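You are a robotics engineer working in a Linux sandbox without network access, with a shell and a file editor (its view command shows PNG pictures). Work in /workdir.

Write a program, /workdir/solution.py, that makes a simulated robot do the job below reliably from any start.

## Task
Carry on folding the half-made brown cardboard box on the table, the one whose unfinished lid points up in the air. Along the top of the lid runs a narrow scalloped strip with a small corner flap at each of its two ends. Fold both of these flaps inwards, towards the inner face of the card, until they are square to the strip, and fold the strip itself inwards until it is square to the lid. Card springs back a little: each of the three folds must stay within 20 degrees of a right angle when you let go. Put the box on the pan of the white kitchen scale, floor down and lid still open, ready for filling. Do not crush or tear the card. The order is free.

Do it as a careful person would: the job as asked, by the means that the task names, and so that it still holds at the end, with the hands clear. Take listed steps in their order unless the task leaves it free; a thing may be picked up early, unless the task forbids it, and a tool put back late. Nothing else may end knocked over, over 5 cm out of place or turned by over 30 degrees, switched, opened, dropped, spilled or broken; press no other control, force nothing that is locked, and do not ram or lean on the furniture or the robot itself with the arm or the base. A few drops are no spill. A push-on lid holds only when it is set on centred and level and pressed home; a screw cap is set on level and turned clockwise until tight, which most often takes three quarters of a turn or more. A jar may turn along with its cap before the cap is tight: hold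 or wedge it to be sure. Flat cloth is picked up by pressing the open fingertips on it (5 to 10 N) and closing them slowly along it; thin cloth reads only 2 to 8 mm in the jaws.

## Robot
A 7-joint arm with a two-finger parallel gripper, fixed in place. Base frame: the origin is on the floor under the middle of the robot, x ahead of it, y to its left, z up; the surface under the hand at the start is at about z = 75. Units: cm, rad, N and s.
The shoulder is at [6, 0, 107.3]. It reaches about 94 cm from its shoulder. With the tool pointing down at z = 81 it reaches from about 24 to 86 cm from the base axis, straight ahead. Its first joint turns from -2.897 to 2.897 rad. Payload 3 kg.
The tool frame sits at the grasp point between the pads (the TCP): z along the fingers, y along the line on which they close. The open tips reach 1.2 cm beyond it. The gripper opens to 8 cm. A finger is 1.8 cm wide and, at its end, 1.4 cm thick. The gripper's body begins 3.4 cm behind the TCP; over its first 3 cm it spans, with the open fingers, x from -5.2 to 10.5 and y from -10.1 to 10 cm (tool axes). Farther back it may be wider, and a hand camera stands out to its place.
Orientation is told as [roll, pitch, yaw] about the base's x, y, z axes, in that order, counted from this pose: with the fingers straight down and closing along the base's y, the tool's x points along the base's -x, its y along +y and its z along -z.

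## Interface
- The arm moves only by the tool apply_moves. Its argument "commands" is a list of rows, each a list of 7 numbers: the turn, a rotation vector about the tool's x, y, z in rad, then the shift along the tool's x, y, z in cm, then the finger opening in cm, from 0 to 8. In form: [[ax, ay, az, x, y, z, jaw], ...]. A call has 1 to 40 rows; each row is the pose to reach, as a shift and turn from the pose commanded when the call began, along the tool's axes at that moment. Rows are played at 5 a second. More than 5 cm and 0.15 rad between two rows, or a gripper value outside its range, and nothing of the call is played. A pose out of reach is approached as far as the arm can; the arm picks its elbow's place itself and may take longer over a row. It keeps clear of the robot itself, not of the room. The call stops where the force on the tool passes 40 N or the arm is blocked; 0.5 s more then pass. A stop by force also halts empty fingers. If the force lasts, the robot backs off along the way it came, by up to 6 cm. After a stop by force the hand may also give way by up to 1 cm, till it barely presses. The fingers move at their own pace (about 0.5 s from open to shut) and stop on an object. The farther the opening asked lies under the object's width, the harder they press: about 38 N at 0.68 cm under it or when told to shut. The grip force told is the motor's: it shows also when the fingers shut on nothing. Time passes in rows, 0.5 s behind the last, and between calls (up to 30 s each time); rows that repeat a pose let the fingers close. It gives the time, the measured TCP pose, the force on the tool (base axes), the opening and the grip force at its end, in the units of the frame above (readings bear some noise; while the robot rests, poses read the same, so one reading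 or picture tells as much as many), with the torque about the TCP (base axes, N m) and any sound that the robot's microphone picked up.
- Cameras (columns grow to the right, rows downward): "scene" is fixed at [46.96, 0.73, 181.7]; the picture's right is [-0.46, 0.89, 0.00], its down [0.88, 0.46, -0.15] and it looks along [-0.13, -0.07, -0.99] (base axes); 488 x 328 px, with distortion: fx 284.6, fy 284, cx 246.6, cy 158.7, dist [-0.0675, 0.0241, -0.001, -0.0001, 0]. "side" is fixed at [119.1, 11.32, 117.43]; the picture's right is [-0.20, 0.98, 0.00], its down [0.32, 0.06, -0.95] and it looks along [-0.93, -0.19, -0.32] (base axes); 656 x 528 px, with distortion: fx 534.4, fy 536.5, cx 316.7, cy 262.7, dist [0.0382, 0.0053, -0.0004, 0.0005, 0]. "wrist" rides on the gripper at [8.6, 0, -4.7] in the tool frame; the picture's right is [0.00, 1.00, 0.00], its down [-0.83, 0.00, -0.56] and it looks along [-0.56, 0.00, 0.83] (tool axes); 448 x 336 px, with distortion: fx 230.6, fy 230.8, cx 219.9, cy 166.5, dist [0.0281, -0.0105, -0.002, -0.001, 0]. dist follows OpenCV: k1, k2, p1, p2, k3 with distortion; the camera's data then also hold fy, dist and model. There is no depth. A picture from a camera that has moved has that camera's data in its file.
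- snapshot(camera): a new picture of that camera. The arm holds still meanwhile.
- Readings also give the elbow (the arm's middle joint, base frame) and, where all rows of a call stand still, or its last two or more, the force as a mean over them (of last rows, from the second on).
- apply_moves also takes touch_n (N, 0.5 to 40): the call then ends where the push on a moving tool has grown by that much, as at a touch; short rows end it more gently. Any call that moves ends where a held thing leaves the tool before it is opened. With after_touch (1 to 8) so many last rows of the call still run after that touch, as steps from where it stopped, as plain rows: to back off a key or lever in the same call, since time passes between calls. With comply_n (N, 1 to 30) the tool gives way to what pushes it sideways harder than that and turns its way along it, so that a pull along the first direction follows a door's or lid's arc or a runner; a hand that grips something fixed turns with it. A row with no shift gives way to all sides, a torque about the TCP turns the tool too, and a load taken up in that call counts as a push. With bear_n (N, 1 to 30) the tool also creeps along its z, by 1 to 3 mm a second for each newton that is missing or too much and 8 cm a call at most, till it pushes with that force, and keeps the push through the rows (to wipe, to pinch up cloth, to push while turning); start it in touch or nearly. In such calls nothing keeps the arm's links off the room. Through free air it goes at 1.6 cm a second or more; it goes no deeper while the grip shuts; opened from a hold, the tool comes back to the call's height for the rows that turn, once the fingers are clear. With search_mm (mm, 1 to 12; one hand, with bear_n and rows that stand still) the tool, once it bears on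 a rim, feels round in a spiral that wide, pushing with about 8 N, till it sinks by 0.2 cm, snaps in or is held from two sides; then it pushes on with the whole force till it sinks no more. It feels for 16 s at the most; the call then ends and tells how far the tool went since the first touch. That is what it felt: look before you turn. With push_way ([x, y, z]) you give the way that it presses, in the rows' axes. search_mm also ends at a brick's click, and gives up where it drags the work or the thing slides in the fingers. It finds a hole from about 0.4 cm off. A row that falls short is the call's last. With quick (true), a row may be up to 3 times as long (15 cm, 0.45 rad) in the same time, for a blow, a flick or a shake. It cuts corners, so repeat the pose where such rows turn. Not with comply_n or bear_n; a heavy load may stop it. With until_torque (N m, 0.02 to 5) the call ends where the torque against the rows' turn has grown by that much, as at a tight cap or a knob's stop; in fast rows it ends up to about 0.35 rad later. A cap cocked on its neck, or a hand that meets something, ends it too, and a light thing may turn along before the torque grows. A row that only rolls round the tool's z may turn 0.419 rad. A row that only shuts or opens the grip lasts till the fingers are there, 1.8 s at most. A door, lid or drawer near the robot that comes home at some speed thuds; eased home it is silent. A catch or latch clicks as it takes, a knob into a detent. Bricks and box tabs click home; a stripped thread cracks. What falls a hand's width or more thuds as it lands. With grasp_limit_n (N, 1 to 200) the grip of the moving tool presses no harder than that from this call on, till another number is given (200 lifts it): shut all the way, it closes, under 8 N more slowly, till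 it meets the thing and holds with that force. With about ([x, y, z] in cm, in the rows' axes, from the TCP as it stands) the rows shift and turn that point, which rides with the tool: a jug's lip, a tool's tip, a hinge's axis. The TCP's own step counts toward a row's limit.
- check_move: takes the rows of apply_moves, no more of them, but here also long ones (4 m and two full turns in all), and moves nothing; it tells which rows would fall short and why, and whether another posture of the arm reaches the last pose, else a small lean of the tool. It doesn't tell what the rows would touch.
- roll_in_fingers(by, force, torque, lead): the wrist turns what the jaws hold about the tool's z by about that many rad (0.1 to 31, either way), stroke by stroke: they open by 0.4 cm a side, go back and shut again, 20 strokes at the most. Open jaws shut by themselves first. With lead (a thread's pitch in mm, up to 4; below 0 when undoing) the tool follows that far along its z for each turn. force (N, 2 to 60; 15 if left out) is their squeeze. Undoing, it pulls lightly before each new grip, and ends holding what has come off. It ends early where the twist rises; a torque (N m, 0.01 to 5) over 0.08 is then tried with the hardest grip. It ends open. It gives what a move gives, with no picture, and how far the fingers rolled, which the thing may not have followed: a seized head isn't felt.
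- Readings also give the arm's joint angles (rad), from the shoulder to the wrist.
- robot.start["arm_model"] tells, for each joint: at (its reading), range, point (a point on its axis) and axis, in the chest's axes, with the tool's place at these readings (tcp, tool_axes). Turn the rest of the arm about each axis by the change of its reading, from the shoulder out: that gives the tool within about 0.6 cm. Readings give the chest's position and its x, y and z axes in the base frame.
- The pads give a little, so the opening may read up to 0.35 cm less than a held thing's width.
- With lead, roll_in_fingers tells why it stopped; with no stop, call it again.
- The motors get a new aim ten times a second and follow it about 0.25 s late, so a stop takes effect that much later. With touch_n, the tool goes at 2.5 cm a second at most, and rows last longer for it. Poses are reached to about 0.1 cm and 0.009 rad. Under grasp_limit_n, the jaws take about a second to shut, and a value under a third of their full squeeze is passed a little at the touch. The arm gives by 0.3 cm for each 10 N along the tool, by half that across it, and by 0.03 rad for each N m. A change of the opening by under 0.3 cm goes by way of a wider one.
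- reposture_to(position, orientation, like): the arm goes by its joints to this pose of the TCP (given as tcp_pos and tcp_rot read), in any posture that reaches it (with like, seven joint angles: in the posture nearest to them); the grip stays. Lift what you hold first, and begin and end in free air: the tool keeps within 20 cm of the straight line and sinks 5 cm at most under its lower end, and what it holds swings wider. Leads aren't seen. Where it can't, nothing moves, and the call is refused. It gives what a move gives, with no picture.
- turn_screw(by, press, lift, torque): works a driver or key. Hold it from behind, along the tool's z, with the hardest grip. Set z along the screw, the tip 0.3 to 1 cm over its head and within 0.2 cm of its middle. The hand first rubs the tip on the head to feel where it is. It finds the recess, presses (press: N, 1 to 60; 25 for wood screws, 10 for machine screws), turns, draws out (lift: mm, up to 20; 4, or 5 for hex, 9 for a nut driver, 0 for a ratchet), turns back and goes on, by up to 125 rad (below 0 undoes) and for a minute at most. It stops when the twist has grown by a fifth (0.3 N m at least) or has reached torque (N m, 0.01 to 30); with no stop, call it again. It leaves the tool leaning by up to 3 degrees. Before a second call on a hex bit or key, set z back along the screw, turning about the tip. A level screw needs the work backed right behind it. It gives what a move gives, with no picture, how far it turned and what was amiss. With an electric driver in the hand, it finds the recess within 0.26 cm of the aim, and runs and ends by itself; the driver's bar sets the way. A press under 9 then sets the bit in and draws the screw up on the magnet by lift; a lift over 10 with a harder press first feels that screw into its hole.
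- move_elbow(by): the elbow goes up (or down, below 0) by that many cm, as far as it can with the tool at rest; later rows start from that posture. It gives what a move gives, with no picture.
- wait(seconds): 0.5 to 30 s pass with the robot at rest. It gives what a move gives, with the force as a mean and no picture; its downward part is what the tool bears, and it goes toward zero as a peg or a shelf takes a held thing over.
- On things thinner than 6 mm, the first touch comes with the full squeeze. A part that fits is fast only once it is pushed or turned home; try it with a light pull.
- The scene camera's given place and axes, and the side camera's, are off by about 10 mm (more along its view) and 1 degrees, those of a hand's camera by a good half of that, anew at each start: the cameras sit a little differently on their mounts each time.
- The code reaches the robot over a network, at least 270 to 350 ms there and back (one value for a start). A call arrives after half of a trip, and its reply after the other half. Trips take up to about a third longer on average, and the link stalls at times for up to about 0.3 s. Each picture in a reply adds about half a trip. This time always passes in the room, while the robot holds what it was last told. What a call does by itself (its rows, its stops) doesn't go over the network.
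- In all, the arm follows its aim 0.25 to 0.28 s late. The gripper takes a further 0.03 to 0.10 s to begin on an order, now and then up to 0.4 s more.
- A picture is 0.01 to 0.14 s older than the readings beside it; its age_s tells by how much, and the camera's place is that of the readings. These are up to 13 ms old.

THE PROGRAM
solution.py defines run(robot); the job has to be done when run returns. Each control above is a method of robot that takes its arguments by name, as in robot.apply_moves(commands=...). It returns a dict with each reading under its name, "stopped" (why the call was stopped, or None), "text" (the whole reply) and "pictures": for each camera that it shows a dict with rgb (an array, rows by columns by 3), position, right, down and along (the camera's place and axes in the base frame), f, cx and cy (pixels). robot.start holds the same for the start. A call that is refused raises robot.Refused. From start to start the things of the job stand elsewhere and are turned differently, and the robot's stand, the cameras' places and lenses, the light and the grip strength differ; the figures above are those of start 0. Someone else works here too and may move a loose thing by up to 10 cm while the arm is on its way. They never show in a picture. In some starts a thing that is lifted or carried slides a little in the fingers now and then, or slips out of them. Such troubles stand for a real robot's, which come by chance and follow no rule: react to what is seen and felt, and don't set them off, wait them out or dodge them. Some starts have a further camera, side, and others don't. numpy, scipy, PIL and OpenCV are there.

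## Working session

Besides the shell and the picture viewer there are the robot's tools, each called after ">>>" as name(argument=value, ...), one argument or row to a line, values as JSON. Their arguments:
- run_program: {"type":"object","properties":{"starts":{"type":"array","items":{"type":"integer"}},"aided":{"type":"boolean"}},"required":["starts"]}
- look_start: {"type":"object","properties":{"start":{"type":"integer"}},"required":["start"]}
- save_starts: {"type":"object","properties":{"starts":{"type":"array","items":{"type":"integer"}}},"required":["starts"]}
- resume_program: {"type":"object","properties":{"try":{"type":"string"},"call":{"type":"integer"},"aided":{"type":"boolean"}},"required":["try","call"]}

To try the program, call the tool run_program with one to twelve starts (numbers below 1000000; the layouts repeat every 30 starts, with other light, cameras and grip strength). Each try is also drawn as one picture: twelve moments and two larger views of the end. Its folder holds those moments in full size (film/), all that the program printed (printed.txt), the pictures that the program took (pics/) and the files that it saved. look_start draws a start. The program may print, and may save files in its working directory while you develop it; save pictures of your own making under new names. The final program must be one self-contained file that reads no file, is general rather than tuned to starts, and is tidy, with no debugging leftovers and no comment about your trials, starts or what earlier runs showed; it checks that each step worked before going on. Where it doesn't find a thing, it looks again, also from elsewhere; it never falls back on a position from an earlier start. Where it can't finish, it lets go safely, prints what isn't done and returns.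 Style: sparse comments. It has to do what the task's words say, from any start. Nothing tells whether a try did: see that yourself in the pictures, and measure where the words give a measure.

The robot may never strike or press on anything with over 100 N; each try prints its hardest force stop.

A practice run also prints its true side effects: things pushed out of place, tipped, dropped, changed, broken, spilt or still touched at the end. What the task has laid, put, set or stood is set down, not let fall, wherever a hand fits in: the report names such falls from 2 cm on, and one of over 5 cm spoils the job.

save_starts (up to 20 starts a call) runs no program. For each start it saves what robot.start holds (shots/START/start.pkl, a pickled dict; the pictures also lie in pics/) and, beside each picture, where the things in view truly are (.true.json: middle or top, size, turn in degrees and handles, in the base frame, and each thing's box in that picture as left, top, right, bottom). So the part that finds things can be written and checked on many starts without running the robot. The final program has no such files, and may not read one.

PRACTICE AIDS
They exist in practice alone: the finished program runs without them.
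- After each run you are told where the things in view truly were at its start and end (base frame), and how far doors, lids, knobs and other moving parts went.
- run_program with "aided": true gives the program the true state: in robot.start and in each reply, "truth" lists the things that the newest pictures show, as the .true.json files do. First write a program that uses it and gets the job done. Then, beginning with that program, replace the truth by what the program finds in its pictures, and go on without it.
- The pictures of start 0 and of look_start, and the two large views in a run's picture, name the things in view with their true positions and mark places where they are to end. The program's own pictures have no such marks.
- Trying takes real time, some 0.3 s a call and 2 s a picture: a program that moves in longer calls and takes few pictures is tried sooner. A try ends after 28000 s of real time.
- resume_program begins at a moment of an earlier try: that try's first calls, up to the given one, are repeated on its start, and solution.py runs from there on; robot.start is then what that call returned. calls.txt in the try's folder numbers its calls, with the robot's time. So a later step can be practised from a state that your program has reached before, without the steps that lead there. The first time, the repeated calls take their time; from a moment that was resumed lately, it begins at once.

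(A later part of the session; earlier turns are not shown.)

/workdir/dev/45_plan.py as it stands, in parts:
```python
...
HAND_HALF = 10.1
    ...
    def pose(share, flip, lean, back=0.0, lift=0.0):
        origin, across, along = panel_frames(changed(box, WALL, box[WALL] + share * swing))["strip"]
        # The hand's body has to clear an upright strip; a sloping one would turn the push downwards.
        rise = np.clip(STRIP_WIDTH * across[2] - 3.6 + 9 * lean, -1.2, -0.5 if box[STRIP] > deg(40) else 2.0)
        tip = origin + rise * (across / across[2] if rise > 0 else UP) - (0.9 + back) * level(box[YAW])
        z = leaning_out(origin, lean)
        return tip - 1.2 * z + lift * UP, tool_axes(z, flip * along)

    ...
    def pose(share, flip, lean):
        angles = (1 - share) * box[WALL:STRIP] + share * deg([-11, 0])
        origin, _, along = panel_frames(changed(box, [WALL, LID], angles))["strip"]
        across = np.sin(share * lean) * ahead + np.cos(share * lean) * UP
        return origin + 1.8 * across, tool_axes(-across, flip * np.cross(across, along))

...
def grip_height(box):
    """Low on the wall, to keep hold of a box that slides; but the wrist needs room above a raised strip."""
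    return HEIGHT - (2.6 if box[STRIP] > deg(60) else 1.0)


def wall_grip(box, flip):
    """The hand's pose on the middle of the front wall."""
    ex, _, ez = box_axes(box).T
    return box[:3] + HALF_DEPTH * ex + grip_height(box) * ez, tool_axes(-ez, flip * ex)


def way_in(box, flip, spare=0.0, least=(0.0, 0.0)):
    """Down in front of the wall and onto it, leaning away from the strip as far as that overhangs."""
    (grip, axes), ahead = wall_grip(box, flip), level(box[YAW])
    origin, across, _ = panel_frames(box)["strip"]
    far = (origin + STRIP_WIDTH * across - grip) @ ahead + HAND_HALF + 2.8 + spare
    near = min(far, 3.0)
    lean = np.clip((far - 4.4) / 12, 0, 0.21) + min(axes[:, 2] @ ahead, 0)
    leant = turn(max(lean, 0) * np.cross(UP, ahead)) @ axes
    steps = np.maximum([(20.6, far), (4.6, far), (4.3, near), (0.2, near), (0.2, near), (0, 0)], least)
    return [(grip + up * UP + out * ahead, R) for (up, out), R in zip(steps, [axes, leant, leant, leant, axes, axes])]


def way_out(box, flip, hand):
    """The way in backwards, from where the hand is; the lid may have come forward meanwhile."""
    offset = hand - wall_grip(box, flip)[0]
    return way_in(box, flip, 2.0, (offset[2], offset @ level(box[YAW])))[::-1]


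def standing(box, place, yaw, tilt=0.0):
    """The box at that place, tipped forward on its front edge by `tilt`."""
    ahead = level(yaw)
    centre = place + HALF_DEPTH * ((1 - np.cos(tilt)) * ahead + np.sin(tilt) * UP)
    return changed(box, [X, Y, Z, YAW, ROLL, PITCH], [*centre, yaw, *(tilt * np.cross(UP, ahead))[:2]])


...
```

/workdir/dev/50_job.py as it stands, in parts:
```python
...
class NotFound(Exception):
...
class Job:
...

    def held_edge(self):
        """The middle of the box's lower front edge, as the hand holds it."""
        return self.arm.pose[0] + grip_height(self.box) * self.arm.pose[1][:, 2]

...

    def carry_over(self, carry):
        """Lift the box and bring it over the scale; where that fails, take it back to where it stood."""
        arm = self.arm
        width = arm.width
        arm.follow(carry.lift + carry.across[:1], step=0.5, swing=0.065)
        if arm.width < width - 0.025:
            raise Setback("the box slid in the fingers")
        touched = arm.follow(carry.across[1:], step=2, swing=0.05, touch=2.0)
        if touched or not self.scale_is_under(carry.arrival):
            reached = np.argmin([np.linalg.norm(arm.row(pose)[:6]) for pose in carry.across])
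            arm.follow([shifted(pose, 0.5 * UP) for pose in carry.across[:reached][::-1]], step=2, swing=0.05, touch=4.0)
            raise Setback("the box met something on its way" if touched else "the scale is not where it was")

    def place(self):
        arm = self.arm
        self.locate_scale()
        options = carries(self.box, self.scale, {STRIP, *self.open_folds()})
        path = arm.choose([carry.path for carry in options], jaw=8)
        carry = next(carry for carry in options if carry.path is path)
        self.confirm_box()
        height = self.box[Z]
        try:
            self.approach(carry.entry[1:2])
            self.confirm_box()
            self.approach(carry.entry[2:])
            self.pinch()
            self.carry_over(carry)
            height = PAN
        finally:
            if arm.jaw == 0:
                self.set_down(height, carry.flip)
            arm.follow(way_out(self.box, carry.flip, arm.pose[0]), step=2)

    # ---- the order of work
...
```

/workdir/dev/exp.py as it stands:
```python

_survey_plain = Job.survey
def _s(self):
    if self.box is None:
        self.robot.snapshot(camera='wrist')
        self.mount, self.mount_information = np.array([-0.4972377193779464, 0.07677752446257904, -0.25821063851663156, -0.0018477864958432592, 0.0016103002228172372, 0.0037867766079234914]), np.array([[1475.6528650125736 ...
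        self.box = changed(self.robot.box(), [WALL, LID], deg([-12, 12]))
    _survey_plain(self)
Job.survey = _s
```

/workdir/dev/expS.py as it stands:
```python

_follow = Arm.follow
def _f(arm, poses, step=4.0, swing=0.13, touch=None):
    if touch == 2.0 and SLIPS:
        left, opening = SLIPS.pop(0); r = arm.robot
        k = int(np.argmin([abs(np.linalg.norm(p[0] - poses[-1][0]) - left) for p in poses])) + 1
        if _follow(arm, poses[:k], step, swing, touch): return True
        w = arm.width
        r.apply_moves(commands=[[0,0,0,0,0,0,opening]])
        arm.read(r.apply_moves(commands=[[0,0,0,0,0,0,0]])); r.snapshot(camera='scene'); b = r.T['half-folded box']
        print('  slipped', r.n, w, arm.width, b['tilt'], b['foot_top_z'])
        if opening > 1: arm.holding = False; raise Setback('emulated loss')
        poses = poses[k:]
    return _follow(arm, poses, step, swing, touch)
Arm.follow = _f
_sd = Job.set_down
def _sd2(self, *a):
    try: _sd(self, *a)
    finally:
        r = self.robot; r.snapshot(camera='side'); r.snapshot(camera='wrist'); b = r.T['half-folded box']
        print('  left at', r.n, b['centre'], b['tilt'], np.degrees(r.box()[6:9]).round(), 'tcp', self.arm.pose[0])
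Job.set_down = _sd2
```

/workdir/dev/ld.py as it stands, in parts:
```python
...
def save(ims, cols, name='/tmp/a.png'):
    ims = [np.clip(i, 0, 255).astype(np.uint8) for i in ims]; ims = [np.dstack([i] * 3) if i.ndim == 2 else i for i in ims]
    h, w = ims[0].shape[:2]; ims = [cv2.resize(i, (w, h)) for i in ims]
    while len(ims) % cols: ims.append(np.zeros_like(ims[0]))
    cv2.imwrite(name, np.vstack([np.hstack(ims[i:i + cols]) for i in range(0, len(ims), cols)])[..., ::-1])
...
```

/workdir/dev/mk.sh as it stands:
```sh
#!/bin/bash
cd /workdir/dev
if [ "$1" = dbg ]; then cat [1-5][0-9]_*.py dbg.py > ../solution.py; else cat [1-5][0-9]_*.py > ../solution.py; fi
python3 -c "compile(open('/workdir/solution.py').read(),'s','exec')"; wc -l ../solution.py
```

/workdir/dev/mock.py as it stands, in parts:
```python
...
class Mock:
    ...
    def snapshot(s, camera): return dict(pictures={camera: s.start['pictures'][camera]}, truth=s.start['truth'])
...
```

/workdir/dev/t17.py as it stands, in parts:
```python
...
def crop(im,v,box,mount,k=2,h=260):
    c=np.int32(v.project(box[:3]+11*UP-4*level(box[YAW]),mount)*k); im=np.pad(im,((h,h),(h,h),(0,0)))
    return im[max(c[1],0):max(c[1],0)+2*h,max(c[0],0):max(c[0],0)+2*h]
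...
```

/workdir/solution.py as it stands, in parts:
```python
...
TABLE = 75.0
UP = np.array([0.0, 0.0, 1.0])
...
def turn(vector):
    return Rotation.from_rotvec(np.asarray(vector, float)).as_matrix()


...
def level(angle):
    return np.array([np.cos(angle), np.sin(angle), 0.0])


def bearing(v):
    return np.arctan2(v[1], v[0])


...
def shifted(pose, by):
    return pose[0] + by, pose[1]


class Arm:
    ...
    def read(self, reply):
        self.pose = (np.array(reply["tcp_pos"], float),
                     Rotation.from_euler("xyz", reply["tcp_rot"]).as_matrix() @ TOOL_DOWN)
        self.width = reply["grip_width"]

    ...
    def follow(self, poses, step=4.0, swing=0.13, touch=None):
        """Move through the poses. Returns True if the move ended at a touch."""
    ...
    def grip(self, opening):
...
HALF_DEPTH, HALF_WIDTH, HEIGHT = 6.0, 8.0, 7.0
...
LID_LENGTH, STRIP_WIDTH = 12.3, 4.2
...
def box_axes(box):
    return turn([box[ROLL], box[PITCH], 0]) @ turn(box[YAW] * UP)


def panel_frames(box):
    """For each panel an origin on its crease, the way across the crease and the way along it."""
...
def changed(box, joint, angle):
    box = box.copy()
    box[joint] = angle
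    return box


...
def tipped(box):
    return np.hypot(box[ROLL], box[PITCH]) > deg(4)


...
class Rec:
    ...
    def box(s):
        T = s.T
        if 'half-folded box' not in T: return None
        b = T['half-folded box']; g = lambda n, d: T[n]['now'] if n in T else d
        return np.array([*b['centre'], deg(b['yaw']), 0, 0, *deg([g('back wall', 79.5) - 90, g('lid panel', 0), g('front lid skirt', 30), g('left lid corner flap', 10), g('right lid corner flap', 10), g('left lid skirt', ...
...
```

>>> resume_program(
  try="077_start54",
  call=72,
  aided=true,
)

```text
start 54: the program ran to its end; ended at 379 s after 81 calls; force stops 0; side effects: half box tipped; half box on the floor; half box was dropped, not set down; picture: runs/084_start54/film.png
truly, at the start (base frame, cm): right lid corner flap middle [43.8, 24.3, 95.9], turned to 10.0 degrees (shut 90.0, open 0.0); left lid corner flap middle [35.4, 5.3, 95.9], turned to 10.0 degrees (shut 90.0, open 0.0); front lid skirt middle [39.3, 14.9, 96.0], turned to 30.0 degrees (shut 90.0, open 0.0); half-folded box middle [47.3, 11.4, 75.0], turned -24.0 degrees; kitchen scale pan top [37.7, 62.4, 76.8], turned -45.0 degrees; lid left locking tongue middle [34.6, 5.4, 92.2], turned to -0.0 degrees (shut 11.0, open 0.0); left lid skirt middle [35.4, 5.1, 87.5], turned to -0.0 degrees (shut 90.0, open 0.0)
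truly, at the end (base frame, cm): right lid corner flap middle [-7.5, -55.6, 3.1], turned to 88.7 degrees (shut 90.0, open 0.0); left lid corner flap middle [-13.8, -70.7, 3.1], turned to 92.2 degrees (shut 90.0, open 0.0); front lid skirt middle [-9.1, -63.8, 1.6], turned to 82.4 degrees (shut 90.0, open 0.0); half-folded box middle [-23.9, -57.7, 8.3], turned 157.0 degrees; kitchen scale pan top [37.7, 62.4, 76.8], turned -45.0 degrees; doughnut middle [51.2, 80.9, 77.0]; doughnut middle [60.4, 70.9, 76.9]; muffin middle [68.9, 79.5, 79.1]; muffin middle [59.3, 89.8, 79.1]; kitchen scale middle [36.4, 61.2, 75.9], turned -45.0 degrees; pastry tray middle [65.4, 84.5, 76.1], turned 45.0 degrees; kitchen scale tare button middle [34.2, 51.2, 76.9], slid to -0.0 (shut 0.0, open 0.2)
truly, parts that move: right lid corner flap turns from 90 (shut) to 0 (open) degrees: 10 at the start, 10 to 93.3 on the way, 88.7 at the end; left lid corner flap turns from 90 (shut) to 0 (open) degrees: 10 at the start, 10 to 92.2 on the way, 92.2 at the end; front lid skirt turns from 90 (shut) to 0 (open) degrees: 30 at the start, 30 to 85.2 on the way, 82.4 at the end; lid left locking tongue turns from 11 (shut) to 0 (open) degrees: -0 at the start, -0 to -0 on the way, 0 at the end; left lid skirt turns from 90 (shut) to 0 (open) degrees: -0 at the start, -0 to 0.2 on the way, 0.1 at the end; lid right locking tongue turns from 11 (shut) to 0 (open) degrees: 0 at the start, 0 to 0 on the way, 0 at the end; lid panel turns from 90 (shut) to 0 (open) degrees: 12.8 at the start, 11.4 to 24.3 on the way, 12.4 at the end; right lid skirt turns from 90 (shut) to 0 (open) degrees: -0 at the start, -0 to 0.2 on the way, 0.1 at the end
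.4 0.04 99.8 [80.9, 93.0] [-80.  11.  71.] 90.3
Looking again, as emulated loss.
  # moved 42 apply_moves t 249.8 [41.1 50.2 87.  37.7 62.4 76.8] -> [40.7 50.4 94.1 37.7 62.4 76.8] tcp [48.01, 42.85, 106.89]
  # moved 43 reposture_to t 252.6 [40.7 50.4 94.1 37.7 62.4 76.8] -> [31.2 61.4 98.  37.7 62.4 76.8] tcp [30.76, 52.61, 109.73]
  # moved 45 reposture_to t 257.3 [31.3 61.4 97.9 37.7 62.4 76.8] -> [27.8 42.9 95.6 37.7 62.4 76.8] tcp [37.61, 46.55, 109.48]
  # moved 47 reposture_to t 261.5 [27.2 42.5 95.6 37.7 62.4 76.8] -> [44.9 46.5 97.2 37.7 62.4 76.8] tcp [40.2, 55.15, 110.74]
  # moved 50 reposture_to t 287.4 [45.7 46.6 97.1 37.7 62.4 76.8] -> [ 46.1  14.7 100.9  37.7  62.4  76.8] tcp [55.48, 21.43, 114.85]
  # moved 51 reposture_to t 289.7 [ 46.1  14.7 100.9  37.7  62.4  76.8] -> [ 44.4  -2.4 106.   37.7  62.4  76.8] tcp [48.11, -8.4, 118.91]
  # moved 52 reposture_to t 292.1 [ 44.4  -2.4 106.   37.7  62.4  76.8] -> [ 33.5 -16.8 109.9  37.7  62.4  76.8] tcp [28.26, -22.95, 123.03]
  # moved 53 snapshot t 292.1 [ 33.5 -16.8 109.9  37.7  62.4  76.8] -> [ 34.1 -14.7 109.9  37.7  62.4  76.8] tcp [28.26, -22.95, 123.03]
  # moved 54 reposture_to t 295.9 [ 34.1 -14.7 109.9  37.7  62.4  76.8] -> [ 54.1 -39.8  97.2  37.7  62.4  76.8] tcp [44.24, -33.44, 110.29]
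  # moved 55 snapshot t 295.9 [ 54.1 -39.8  97.2  37.7  62.4  76.8] -> [ 49.4 -36.4  97.2  37.7  62.4  76.8] tcp [44.24, -33.44, 110.29]
  # moved 56 reposture_to t 300.5 [ 49.4 -36.4  97.2  37.7  62.4  76.8] -> [ 37.8 -27.8  97.1  37.7  62.4  76.8] tcp [36.47, -38.21, 110.3]
  # moved 57 snapshot t 300.5 [ 37.8 -27.8  97.1  37.7  62.4  76.8] -> [ 38.7 -30.   97.1  37.7  62.4  76.8] tcp [36.47, -38.21, 110.3]
  # moved 58 reposture_to t 304.7 [ 38.7 -30.   97.1  37.7  62.4  76.8] -> [ 38.2 -47.5  97.   37.7  62.4  76.8] tcp [43.99, -43.23, 110.27]
  # moved 59 snapshot t 304.7 [ 38.2 -47.5  97.   37.7  62.4  76.8] -> [ 33.8 -46.8  96.9  37.7  62.4  76.8] tcp [43.99, -43.23, 110.27]
  # moved 61 reposture_to t 328.2 [ 34.9 -46.8  96.8  37.7  62.4  76.8] -> [ 12.1 -52.3  96.3  37.7  62.4  76.8] tcp [19.92, -54.0, 110.28]
  # moved 62 snapshot t 328.2 [ 12.1 -52.3  96.3  37.7  62.4  76.8] -> [ 15.1 -52.8  96.3  37.7  62.4  76.8] tcp [19.92, -54.0, 110.28]
  # moved 63 reposture_to t 332.5 [ 15.1 -52.8  96.3  37.7  62.4  76.8] -> [-23.9 -57.7   8.3  37.7  62.4  76.8] tcp [15.48, -46.01, 110.3]
  # text 63 heard: thud
Stopping, as the box can't be made out.
Not done: putting the box on the scale's pan.
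```

```bash
cd /workdir/runs/084_start54 && head -22 printed.txt | cut -c1-140; ls z_*; python3 -c "
from PIL import Image
import glob
fs=sorted(glob.glob('z_*.png'))[-8:]
W=Image.new('RGB',(1400,900))
for i,f in enumerate(fs): W.paste(Image.open(f).convert('RGB').crop((250,80,600,530)),(350*(i%4),450*(i//4)))
W.save('/tmp/a.png'); print(fs)"
```

```text
S 7 -10 11 83 90 89 err 0.1 1  m 0.83
  scale 13 0.1
    22 3.0 0 1.5 0.04 79.2 [75.0, 75.1] [-11.  13.  84.] 90.0
    24 None 0 1.2 0.04 79.2 [75.0, 75.1] [-11.  13.  84.] 90.0
    26 None 0 0.9 0.04 82.2 [78.1, 80.9] [-2. 13. 83.] 89.9
    28 2.0 0 0.5 0.04 82.2 [78.0, 80.8] [-1. 13. 82.] 89.9
  # moved 29 apply_moves t 231.0 [40.  51.5 79.4 37.7 62.4 76.8] -> [40.2 51.4 76.6 37.7 62.4 76.8] tcp [44.75, 46.6, 82.16]
  slipped 31 0.07 0.0 13 [75.4, 78.2]
    33 5.0 1 0.8 0.2 82.8 [75.9, 77.7] [-3. 13. 73.] 90.4
    35 None 0 0.7 0.05 82.7 [76.0, 77.6] [-3. 13. 73.] 90.0
    37 2.5 0 1.7 0.01 79.4 [75.9, 77.8] [-12.  13.  85.] 90.3
  down 37 79.4 flip -1 None
  left at 39 [39.6, 52.2, 76.8] 9 [-13.  24.  85.] tcp [44.16 47.31 79.4 ]
  # moved 40 apply_moves t 247.8 [39.6 52.2 76.8 37.7 62.4 76.8] -> [41.4 50.2 87.  37.7 62.4 76.8] tcp [48.15, 42.91, 99.8]
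    41 None 0 1.4 0.04 99.8 [80.9, 93.0] [-80.  11.  71.] 90.3
Looking again, as emulated loss.
  # moved 42 apply_moves t 249.8 [41.1 50.2 87.  37.7 62.4 76.8] -> [40.7 50.4 94.1 37.7 62.4 76.8] tcp [48.01, 42.85, 106.89]
  # moved 43 reposture_to t 252.6 [40.7 50.4 94.1 37.7 62.4 76.8] -> [31.2 61.4 98.  37.7 62.4 76.8] tcp [30.76, 52.61, 109.73]
  # moved 45 reposture_to t 257.3 [31.3 61.4 97.9 37.7 62.4 76.8] -> [27.8 42.9 95.6 37.7 62.4 76.8] tcp [37.61, 46.55, 109.48]
  # moved 47 reposture_to t 261.5 [27.2 42.5 95.6 37.7 62.4 76.8] -> [44.9 46.5 97.2 37.7 62.4 76.8] tcp [40.2, 55.15, 110.74]
  # moved 50 reposture_to t 287.4 [45.7 46.6 97.1 37.7 62.4 76.8] -> [ 46.1  14.7 100.9  37.7  62.4  76.8] tcp [55.48, 21.43, 114.85]
  # moved 51 reposture_to t 289.7 [ 46.1  14.7 100.9  37.7  62.4  76.8] -> [ 44.4  -2.4 106.   37.7  62.4  76.8] tcp [48.11, -8.4, 118.91]
z_022.png
z_024.png
z_026.png
z_028.png
z_033.png
z_035.png
z_037.png
z_041.png
['z_022.png', 'z_024.png', 'z_026.png', 'z_028.png', 'z_033.png', 'z_035.png', 'z_037.png', 'z_041.png']
```

View /tmp/a.png

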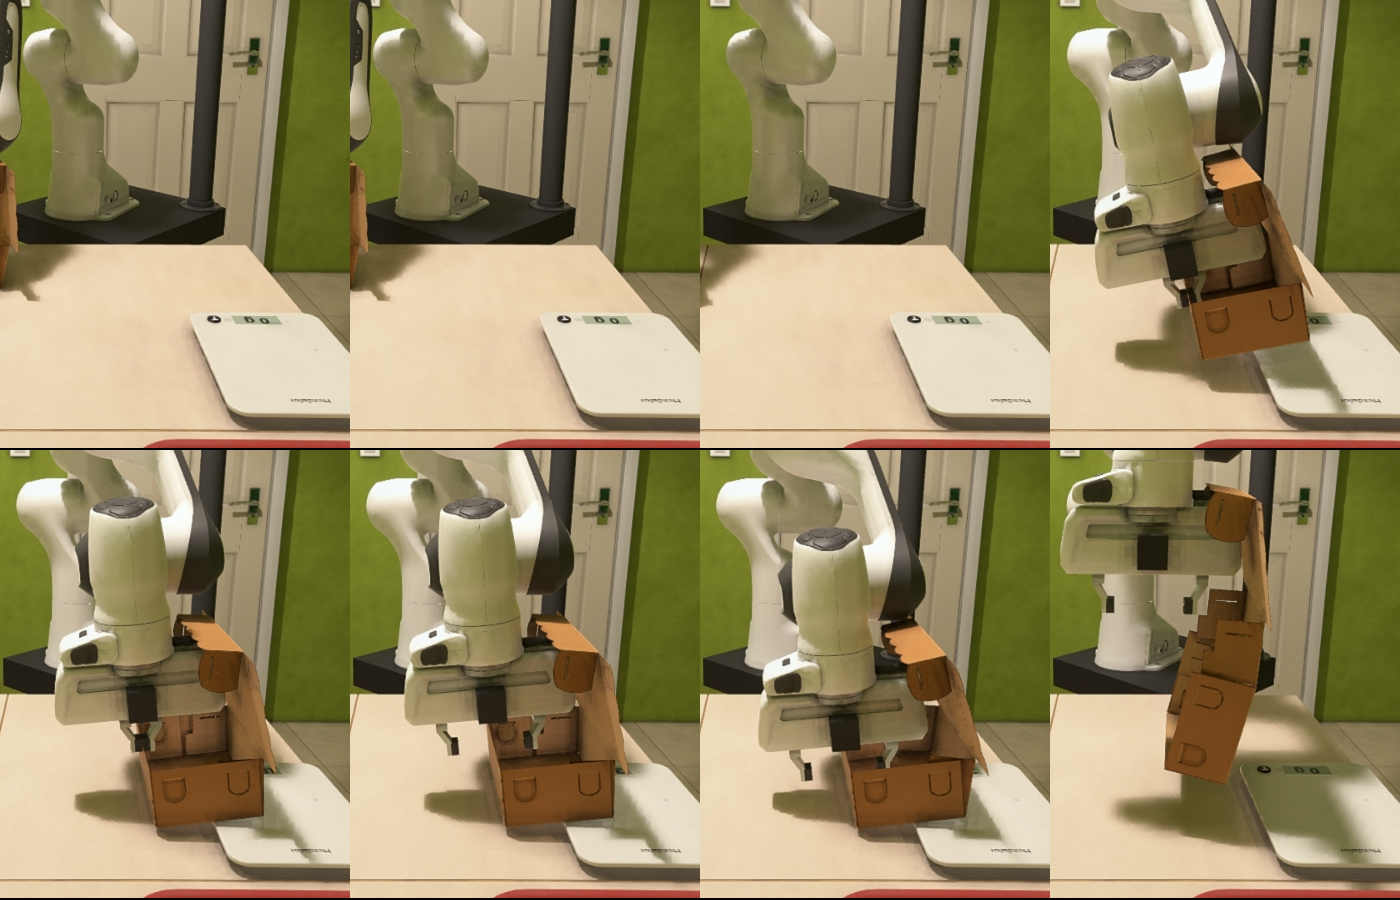

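```bash
cd /workdir/dev && python3 - <<'E'
def sub(f,a,b):
    s=open(f).read(); assert s.count(a)==1,(f,a,s.count(a)); open(f,'w').write(s.replace(a,b))
def between(f,a,b,new):
    s=open(f).read(); i=s.index(a); j=s.index(b,i); open(f,'w').write(s[:i]+new+s[j:])
P,J='45_plan.py','50_job.py'
between(P,'def way_in(','def standing(','''def way_in(box, flip, spare=0.0, least=(0.0, 0.0)):
    """Down in front of the wall and onto it, leaning away from the strip as far as that overhangs."""
    (grip, axes), (ex, ey, ez) = wall_grip(box, flip), box_axes(box).T
    origin, across, _ = panel_frames(box)["strip"]
    far = (origin + STRIP_WIDTH * across - grip) @ ex + HAND_HALF + 2.8 + spare
    near = min(far, 3.0)
    leant = turn(np.clip((far - 4.4) / 12, 0, 0.21) * ey) @ axes
    steps = np.maximum([(20.6, far), (4.6, far), (4.3, near), (0.2, near), (0.2, near), (0, 0)], least)
    return [(grip + up * ez + out * ex, R) for (up, out), R in zip(steps, [axes, leant, leant, leant, axes, axes])]


def way_out(box, flip, hand):
    """The way in backwards, from where the hand is; the lid may have come forward meanwhile."""
    out, _, up = (hand - wall_grip(box, flip)[0]) @ box_axes(box)
    return way_in(box, flip, 2.0, (up, out))[::-1]


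''')
between(J,'    def held_edge(','    def carry_over(','''    def in_hand(self, flip):
        """Place, yaw and tilt of the box, as the hand's pose tells them."""
        p, R = self.arm.pose
        yaw = bearing(flip * R[:, 1])
        return p + grip_height(self.box) * R[:, 2] - HALF_DEPTH * level(yaw), yaw, np.arcsin(-R[:, 2] @ level(yaw))

    def set_down(self, height, flip):
        """Lower the box till its front edge touches, as it should at `height`, and ease it level."""
        arm = self.arm
        for end, step in ((height + 1.0, 0.4), (TABLE - 0.4, 0.12)):
            drop = self.in_hand(flip)[0][2] - end
            if drop > 0 and arm.follow([shifted(arm.pose, -drop * UP)], step=step, touch=2.5):
                break
        place, yaw, tilt = self.in_hand(flip)
        arm.follow([wall_grip(standing(self.box, place + 0.2 * UP, yaw, angle), flip)
                    for angle in np.linspace(tilt, 0, 10)], touch=5.0)

    def release(self, height, flip):
        arm = self.arm
        try:
            if arm.holding:
                self.set_down(height, flip)
        finally:
            place, yaw, tilt = self.in_hand(flip)
            self.box, held = (standing(self.box, changed(place, Z, height), yaw, angle) for angle in (0, tilt))
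            arm.grip(8)
            # A box that has slid hangs on the hand by its strip, till the hand sinks back.
            if place[2] > height + 0.8:
                arm.follow([wall_grip(held, flip)], step=0.4, touch=2.5)
            arm.follow(way_out(held, flip, arm.pose[0]), step=2)

''')
sub(J,'''                self.set_down(height, carry.flip)
            arm.follow(way_out(self.box, carry.flip, arm.pose[0]), step=2)
''','''                self.release(height, carry.flip)
            else:
                arm.follow(way_out(self.box, carry.flip, arm.pose[0]), step=2)
''')
sub(J,'''        height = self.box[Z]
''','''        height = TABLE if tipped(self.box) else self.box[Z]
''')
sub(J,'step=2, swing=0.05, touch=4.0)','step=2, swing=0.05, touch=6.0)')
s=open('expS.py').read(); s=s[:s.index('_sd = Job.set_down')]+'''_sd = Job.release
def _sd2(self, *a):
    try: _sd(self, *a)
    finally:
        r = self.robot; r.snapshot(camera='side' if 'side' in r.start['pictures'] else 'scene'); r.snapshot(camera='wrist'); b = r.T['half-folded box']
        print('  left at', r.n, b['centre'], b['tilt'], np.degrees(r.box()[6:9]).round(), 'meant', self.box[:3])
        if b['centre'][2] > 79: raise NotFound('hooked')
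Job.release = _sd2
'''
open('expS.py','w').write(s)
E
./mk.sh dbg && cat exp.py expS.py >> ../solution.py && echo "SLIPS=[(11,1.5)]" >> ../solution.py
```

```text
1256 ../solution.py
```

>>> resume_program(
  try="077_start54",
  call=72,
  aided=true,
)

```text
start 54: the program ran to its end; ended at 368 s after 86 calls; force stops 0; side effects: none; picture: runs/085_start54/film.png
truly, at the start (base frame, cm): right lid corner flap middle [43.8, 24.3, 95.9], turned to 10.0 degrees (shut 90.0, open 0.0); left lid corner flap middle [35.4, 5.3, 95.9], turned to 10.0 degrees (shut 90.0, open 0.0); front lid skirt middle [39.3, 14.9, 96.0], turned to 30.0 degrees (shut 90.0, open 0.0); half-folded box middle [47.3, 11.4, 75.0], turned -24.0 degrees; kitchen scale pan top [37.7, 62.4, 76.8], turned -45.0 degrees; lid left locking tongue middle [34.6, 5.4, 92.2], turned to -0.0 degrees (shut 11.0, open 0.0); left lid skirt middle [35.4, 5.1, 87.5], turned to -0.0 degrees (shut 90.0, open 0.0)
truly, at the end (base frame, cm): right lid corner flap middle [40.5, 71.0, 93.8], turned to 88.8 degrees (shut 90.0, open 0.0); left lid corner flap middle [28.8, 59.4, 93.8], turned to 89.8 degrees (shut 90.0, open 0.0); front lid skirt middle [34.6, 65.2, 95.9], turned to 83.6 degrees (shut 90.0, open 0.0); half-folded box middle [37.4, 62.4, 76.8], turned -45.0 degrees; kitchen scale pan top [37.7, 62.4, 76.8], turned -45.0 degrees; lid left locking tongue middle [25.4, 59.4, 94.1], turned to 0.0 degrees (shut 11.0, open 0.0); lid right locking tongue middle [40.5, 74.4, 94.1], turned to 0.0 degrees (shut 11.0, open 0.0); lid panel middle [32.6, 67.2, 89.8], turned to 17.8 degrees (shut 90.0, open 0.0); left lid skirt middle [25.1, 59.8, 89.3], turned to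 0.2 degrees (shut 90.0, open 0.0); right lid skirt middle [40.1, 74.6, 89.3], turned to 0.2 degrees (shut 90.0, open 0.0); back left locking tongue middle [29.2, 59.2, 81.2], turned to 0.0 degrees (shut 25.0, open 0.0); front left locking tongue middle [34.6, 54.6, 81.4], turned to 25.0 degrees (shut 25.0, open 0.0); back right locking tongue middle [40.6, 70.5, 81.2], turned to -0.0 degrees (shut 25.0, open 0.0); front right locking tongue middle [45.2, 65.1, 81.4], turned to 25.0 degrees (shut 25.0, open 0.0); back wall middle [32.7, 67.1, 80.3], turned to 78.1 degrees (shut 90.0, open 0.0); back left corner flap middle [29.1, 59.9, 80.7], turned to 93.0 degrees (shut 90.0, open 0.0)
truly, parts that move: right lid corner flap turns from 90 (shut) to 0 (open) degrees: 10 at the start, 10 to 89.7 on the way, 88.8 at the end; left lid corner flap turns from 90 (shut) to 0 (open) degrees: 10 at the start, 10 to 90.4 on the way, 89.8 at the end; front lid skirt turns from 90 (shut) to 0 (open) degrees: 30 at the start, 30 to 91.3 on the way, 83.6 at the end; lid left locking tongue turns from 11 (shut) to 0 (open) degrees: -0 at the start, -0 to -0 on the way, 0 at the end; left lid skirt turns from 90 (shut) to 0 (open) degrees: -0 at the start, -0 to 0.2 on the way, 0.2 at the end; lid right locking tongue turns from 11 (shut) to 0 (open) degrees: 0 at the start, 0 to 0 on the way, 0 at the end; lid panel turns from 90 (shut) to 0 (open) degrees: 12.8 at the start, 8.9 to 23.8 on the way, 17.8 at the end; right lid skirt turns from 90 (shut) to 0 (open) degrees: -0 at the start, -0 to 0.2 on the way, 0.2 at the end
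S 7 -10 11 83 90 89 err 0.1 1  m 0.83
  scale 13 0.1
  # moved 25 apply_moves t 228.3 [39.9 51.5 79.4 37.7 62.4 76.8] -> [40.  51.5 76.7 37.7 62.4 76.8] tcp [44.69, 46.7, 82.18]
  slipped 27 0.07 0.0 13 [75.4, 78.3]
  left at 32 [39.5, 52.0, 76.8] 17 [-1.  9. 73.] meant [39.79 51.7  74.91]
Looking again, as emulated loss.
S 39 -1 8 73 89 88 err 0.0 1 TIPPED m 0.83
  scale 45 0.1
  hover 56 True (13, [77.9, 80.7]) 0.06 38.8
  down 59 81.54 flip -1 None
  left at 63 [37.7, 62.2, 76.8] 0 [-4. 11. 75.] meant [37.72 62.22 76.8 ]
S 70 -4 11 74 89 88 err 0.1 2  m 0.81
S 84 -11 16 84 89 88 err 0.1 1  m 0.84
Done: the three folds are square and the box stands on the scale.
```

```bash
cd /workdir/dev && ./mk.sh dbg && cat expS.py >> ../solution.py && echo "SLIPS=[(13,.47),(9,1.5)]" >> ../solution.py
```

```text
1256 ../solution.py
```

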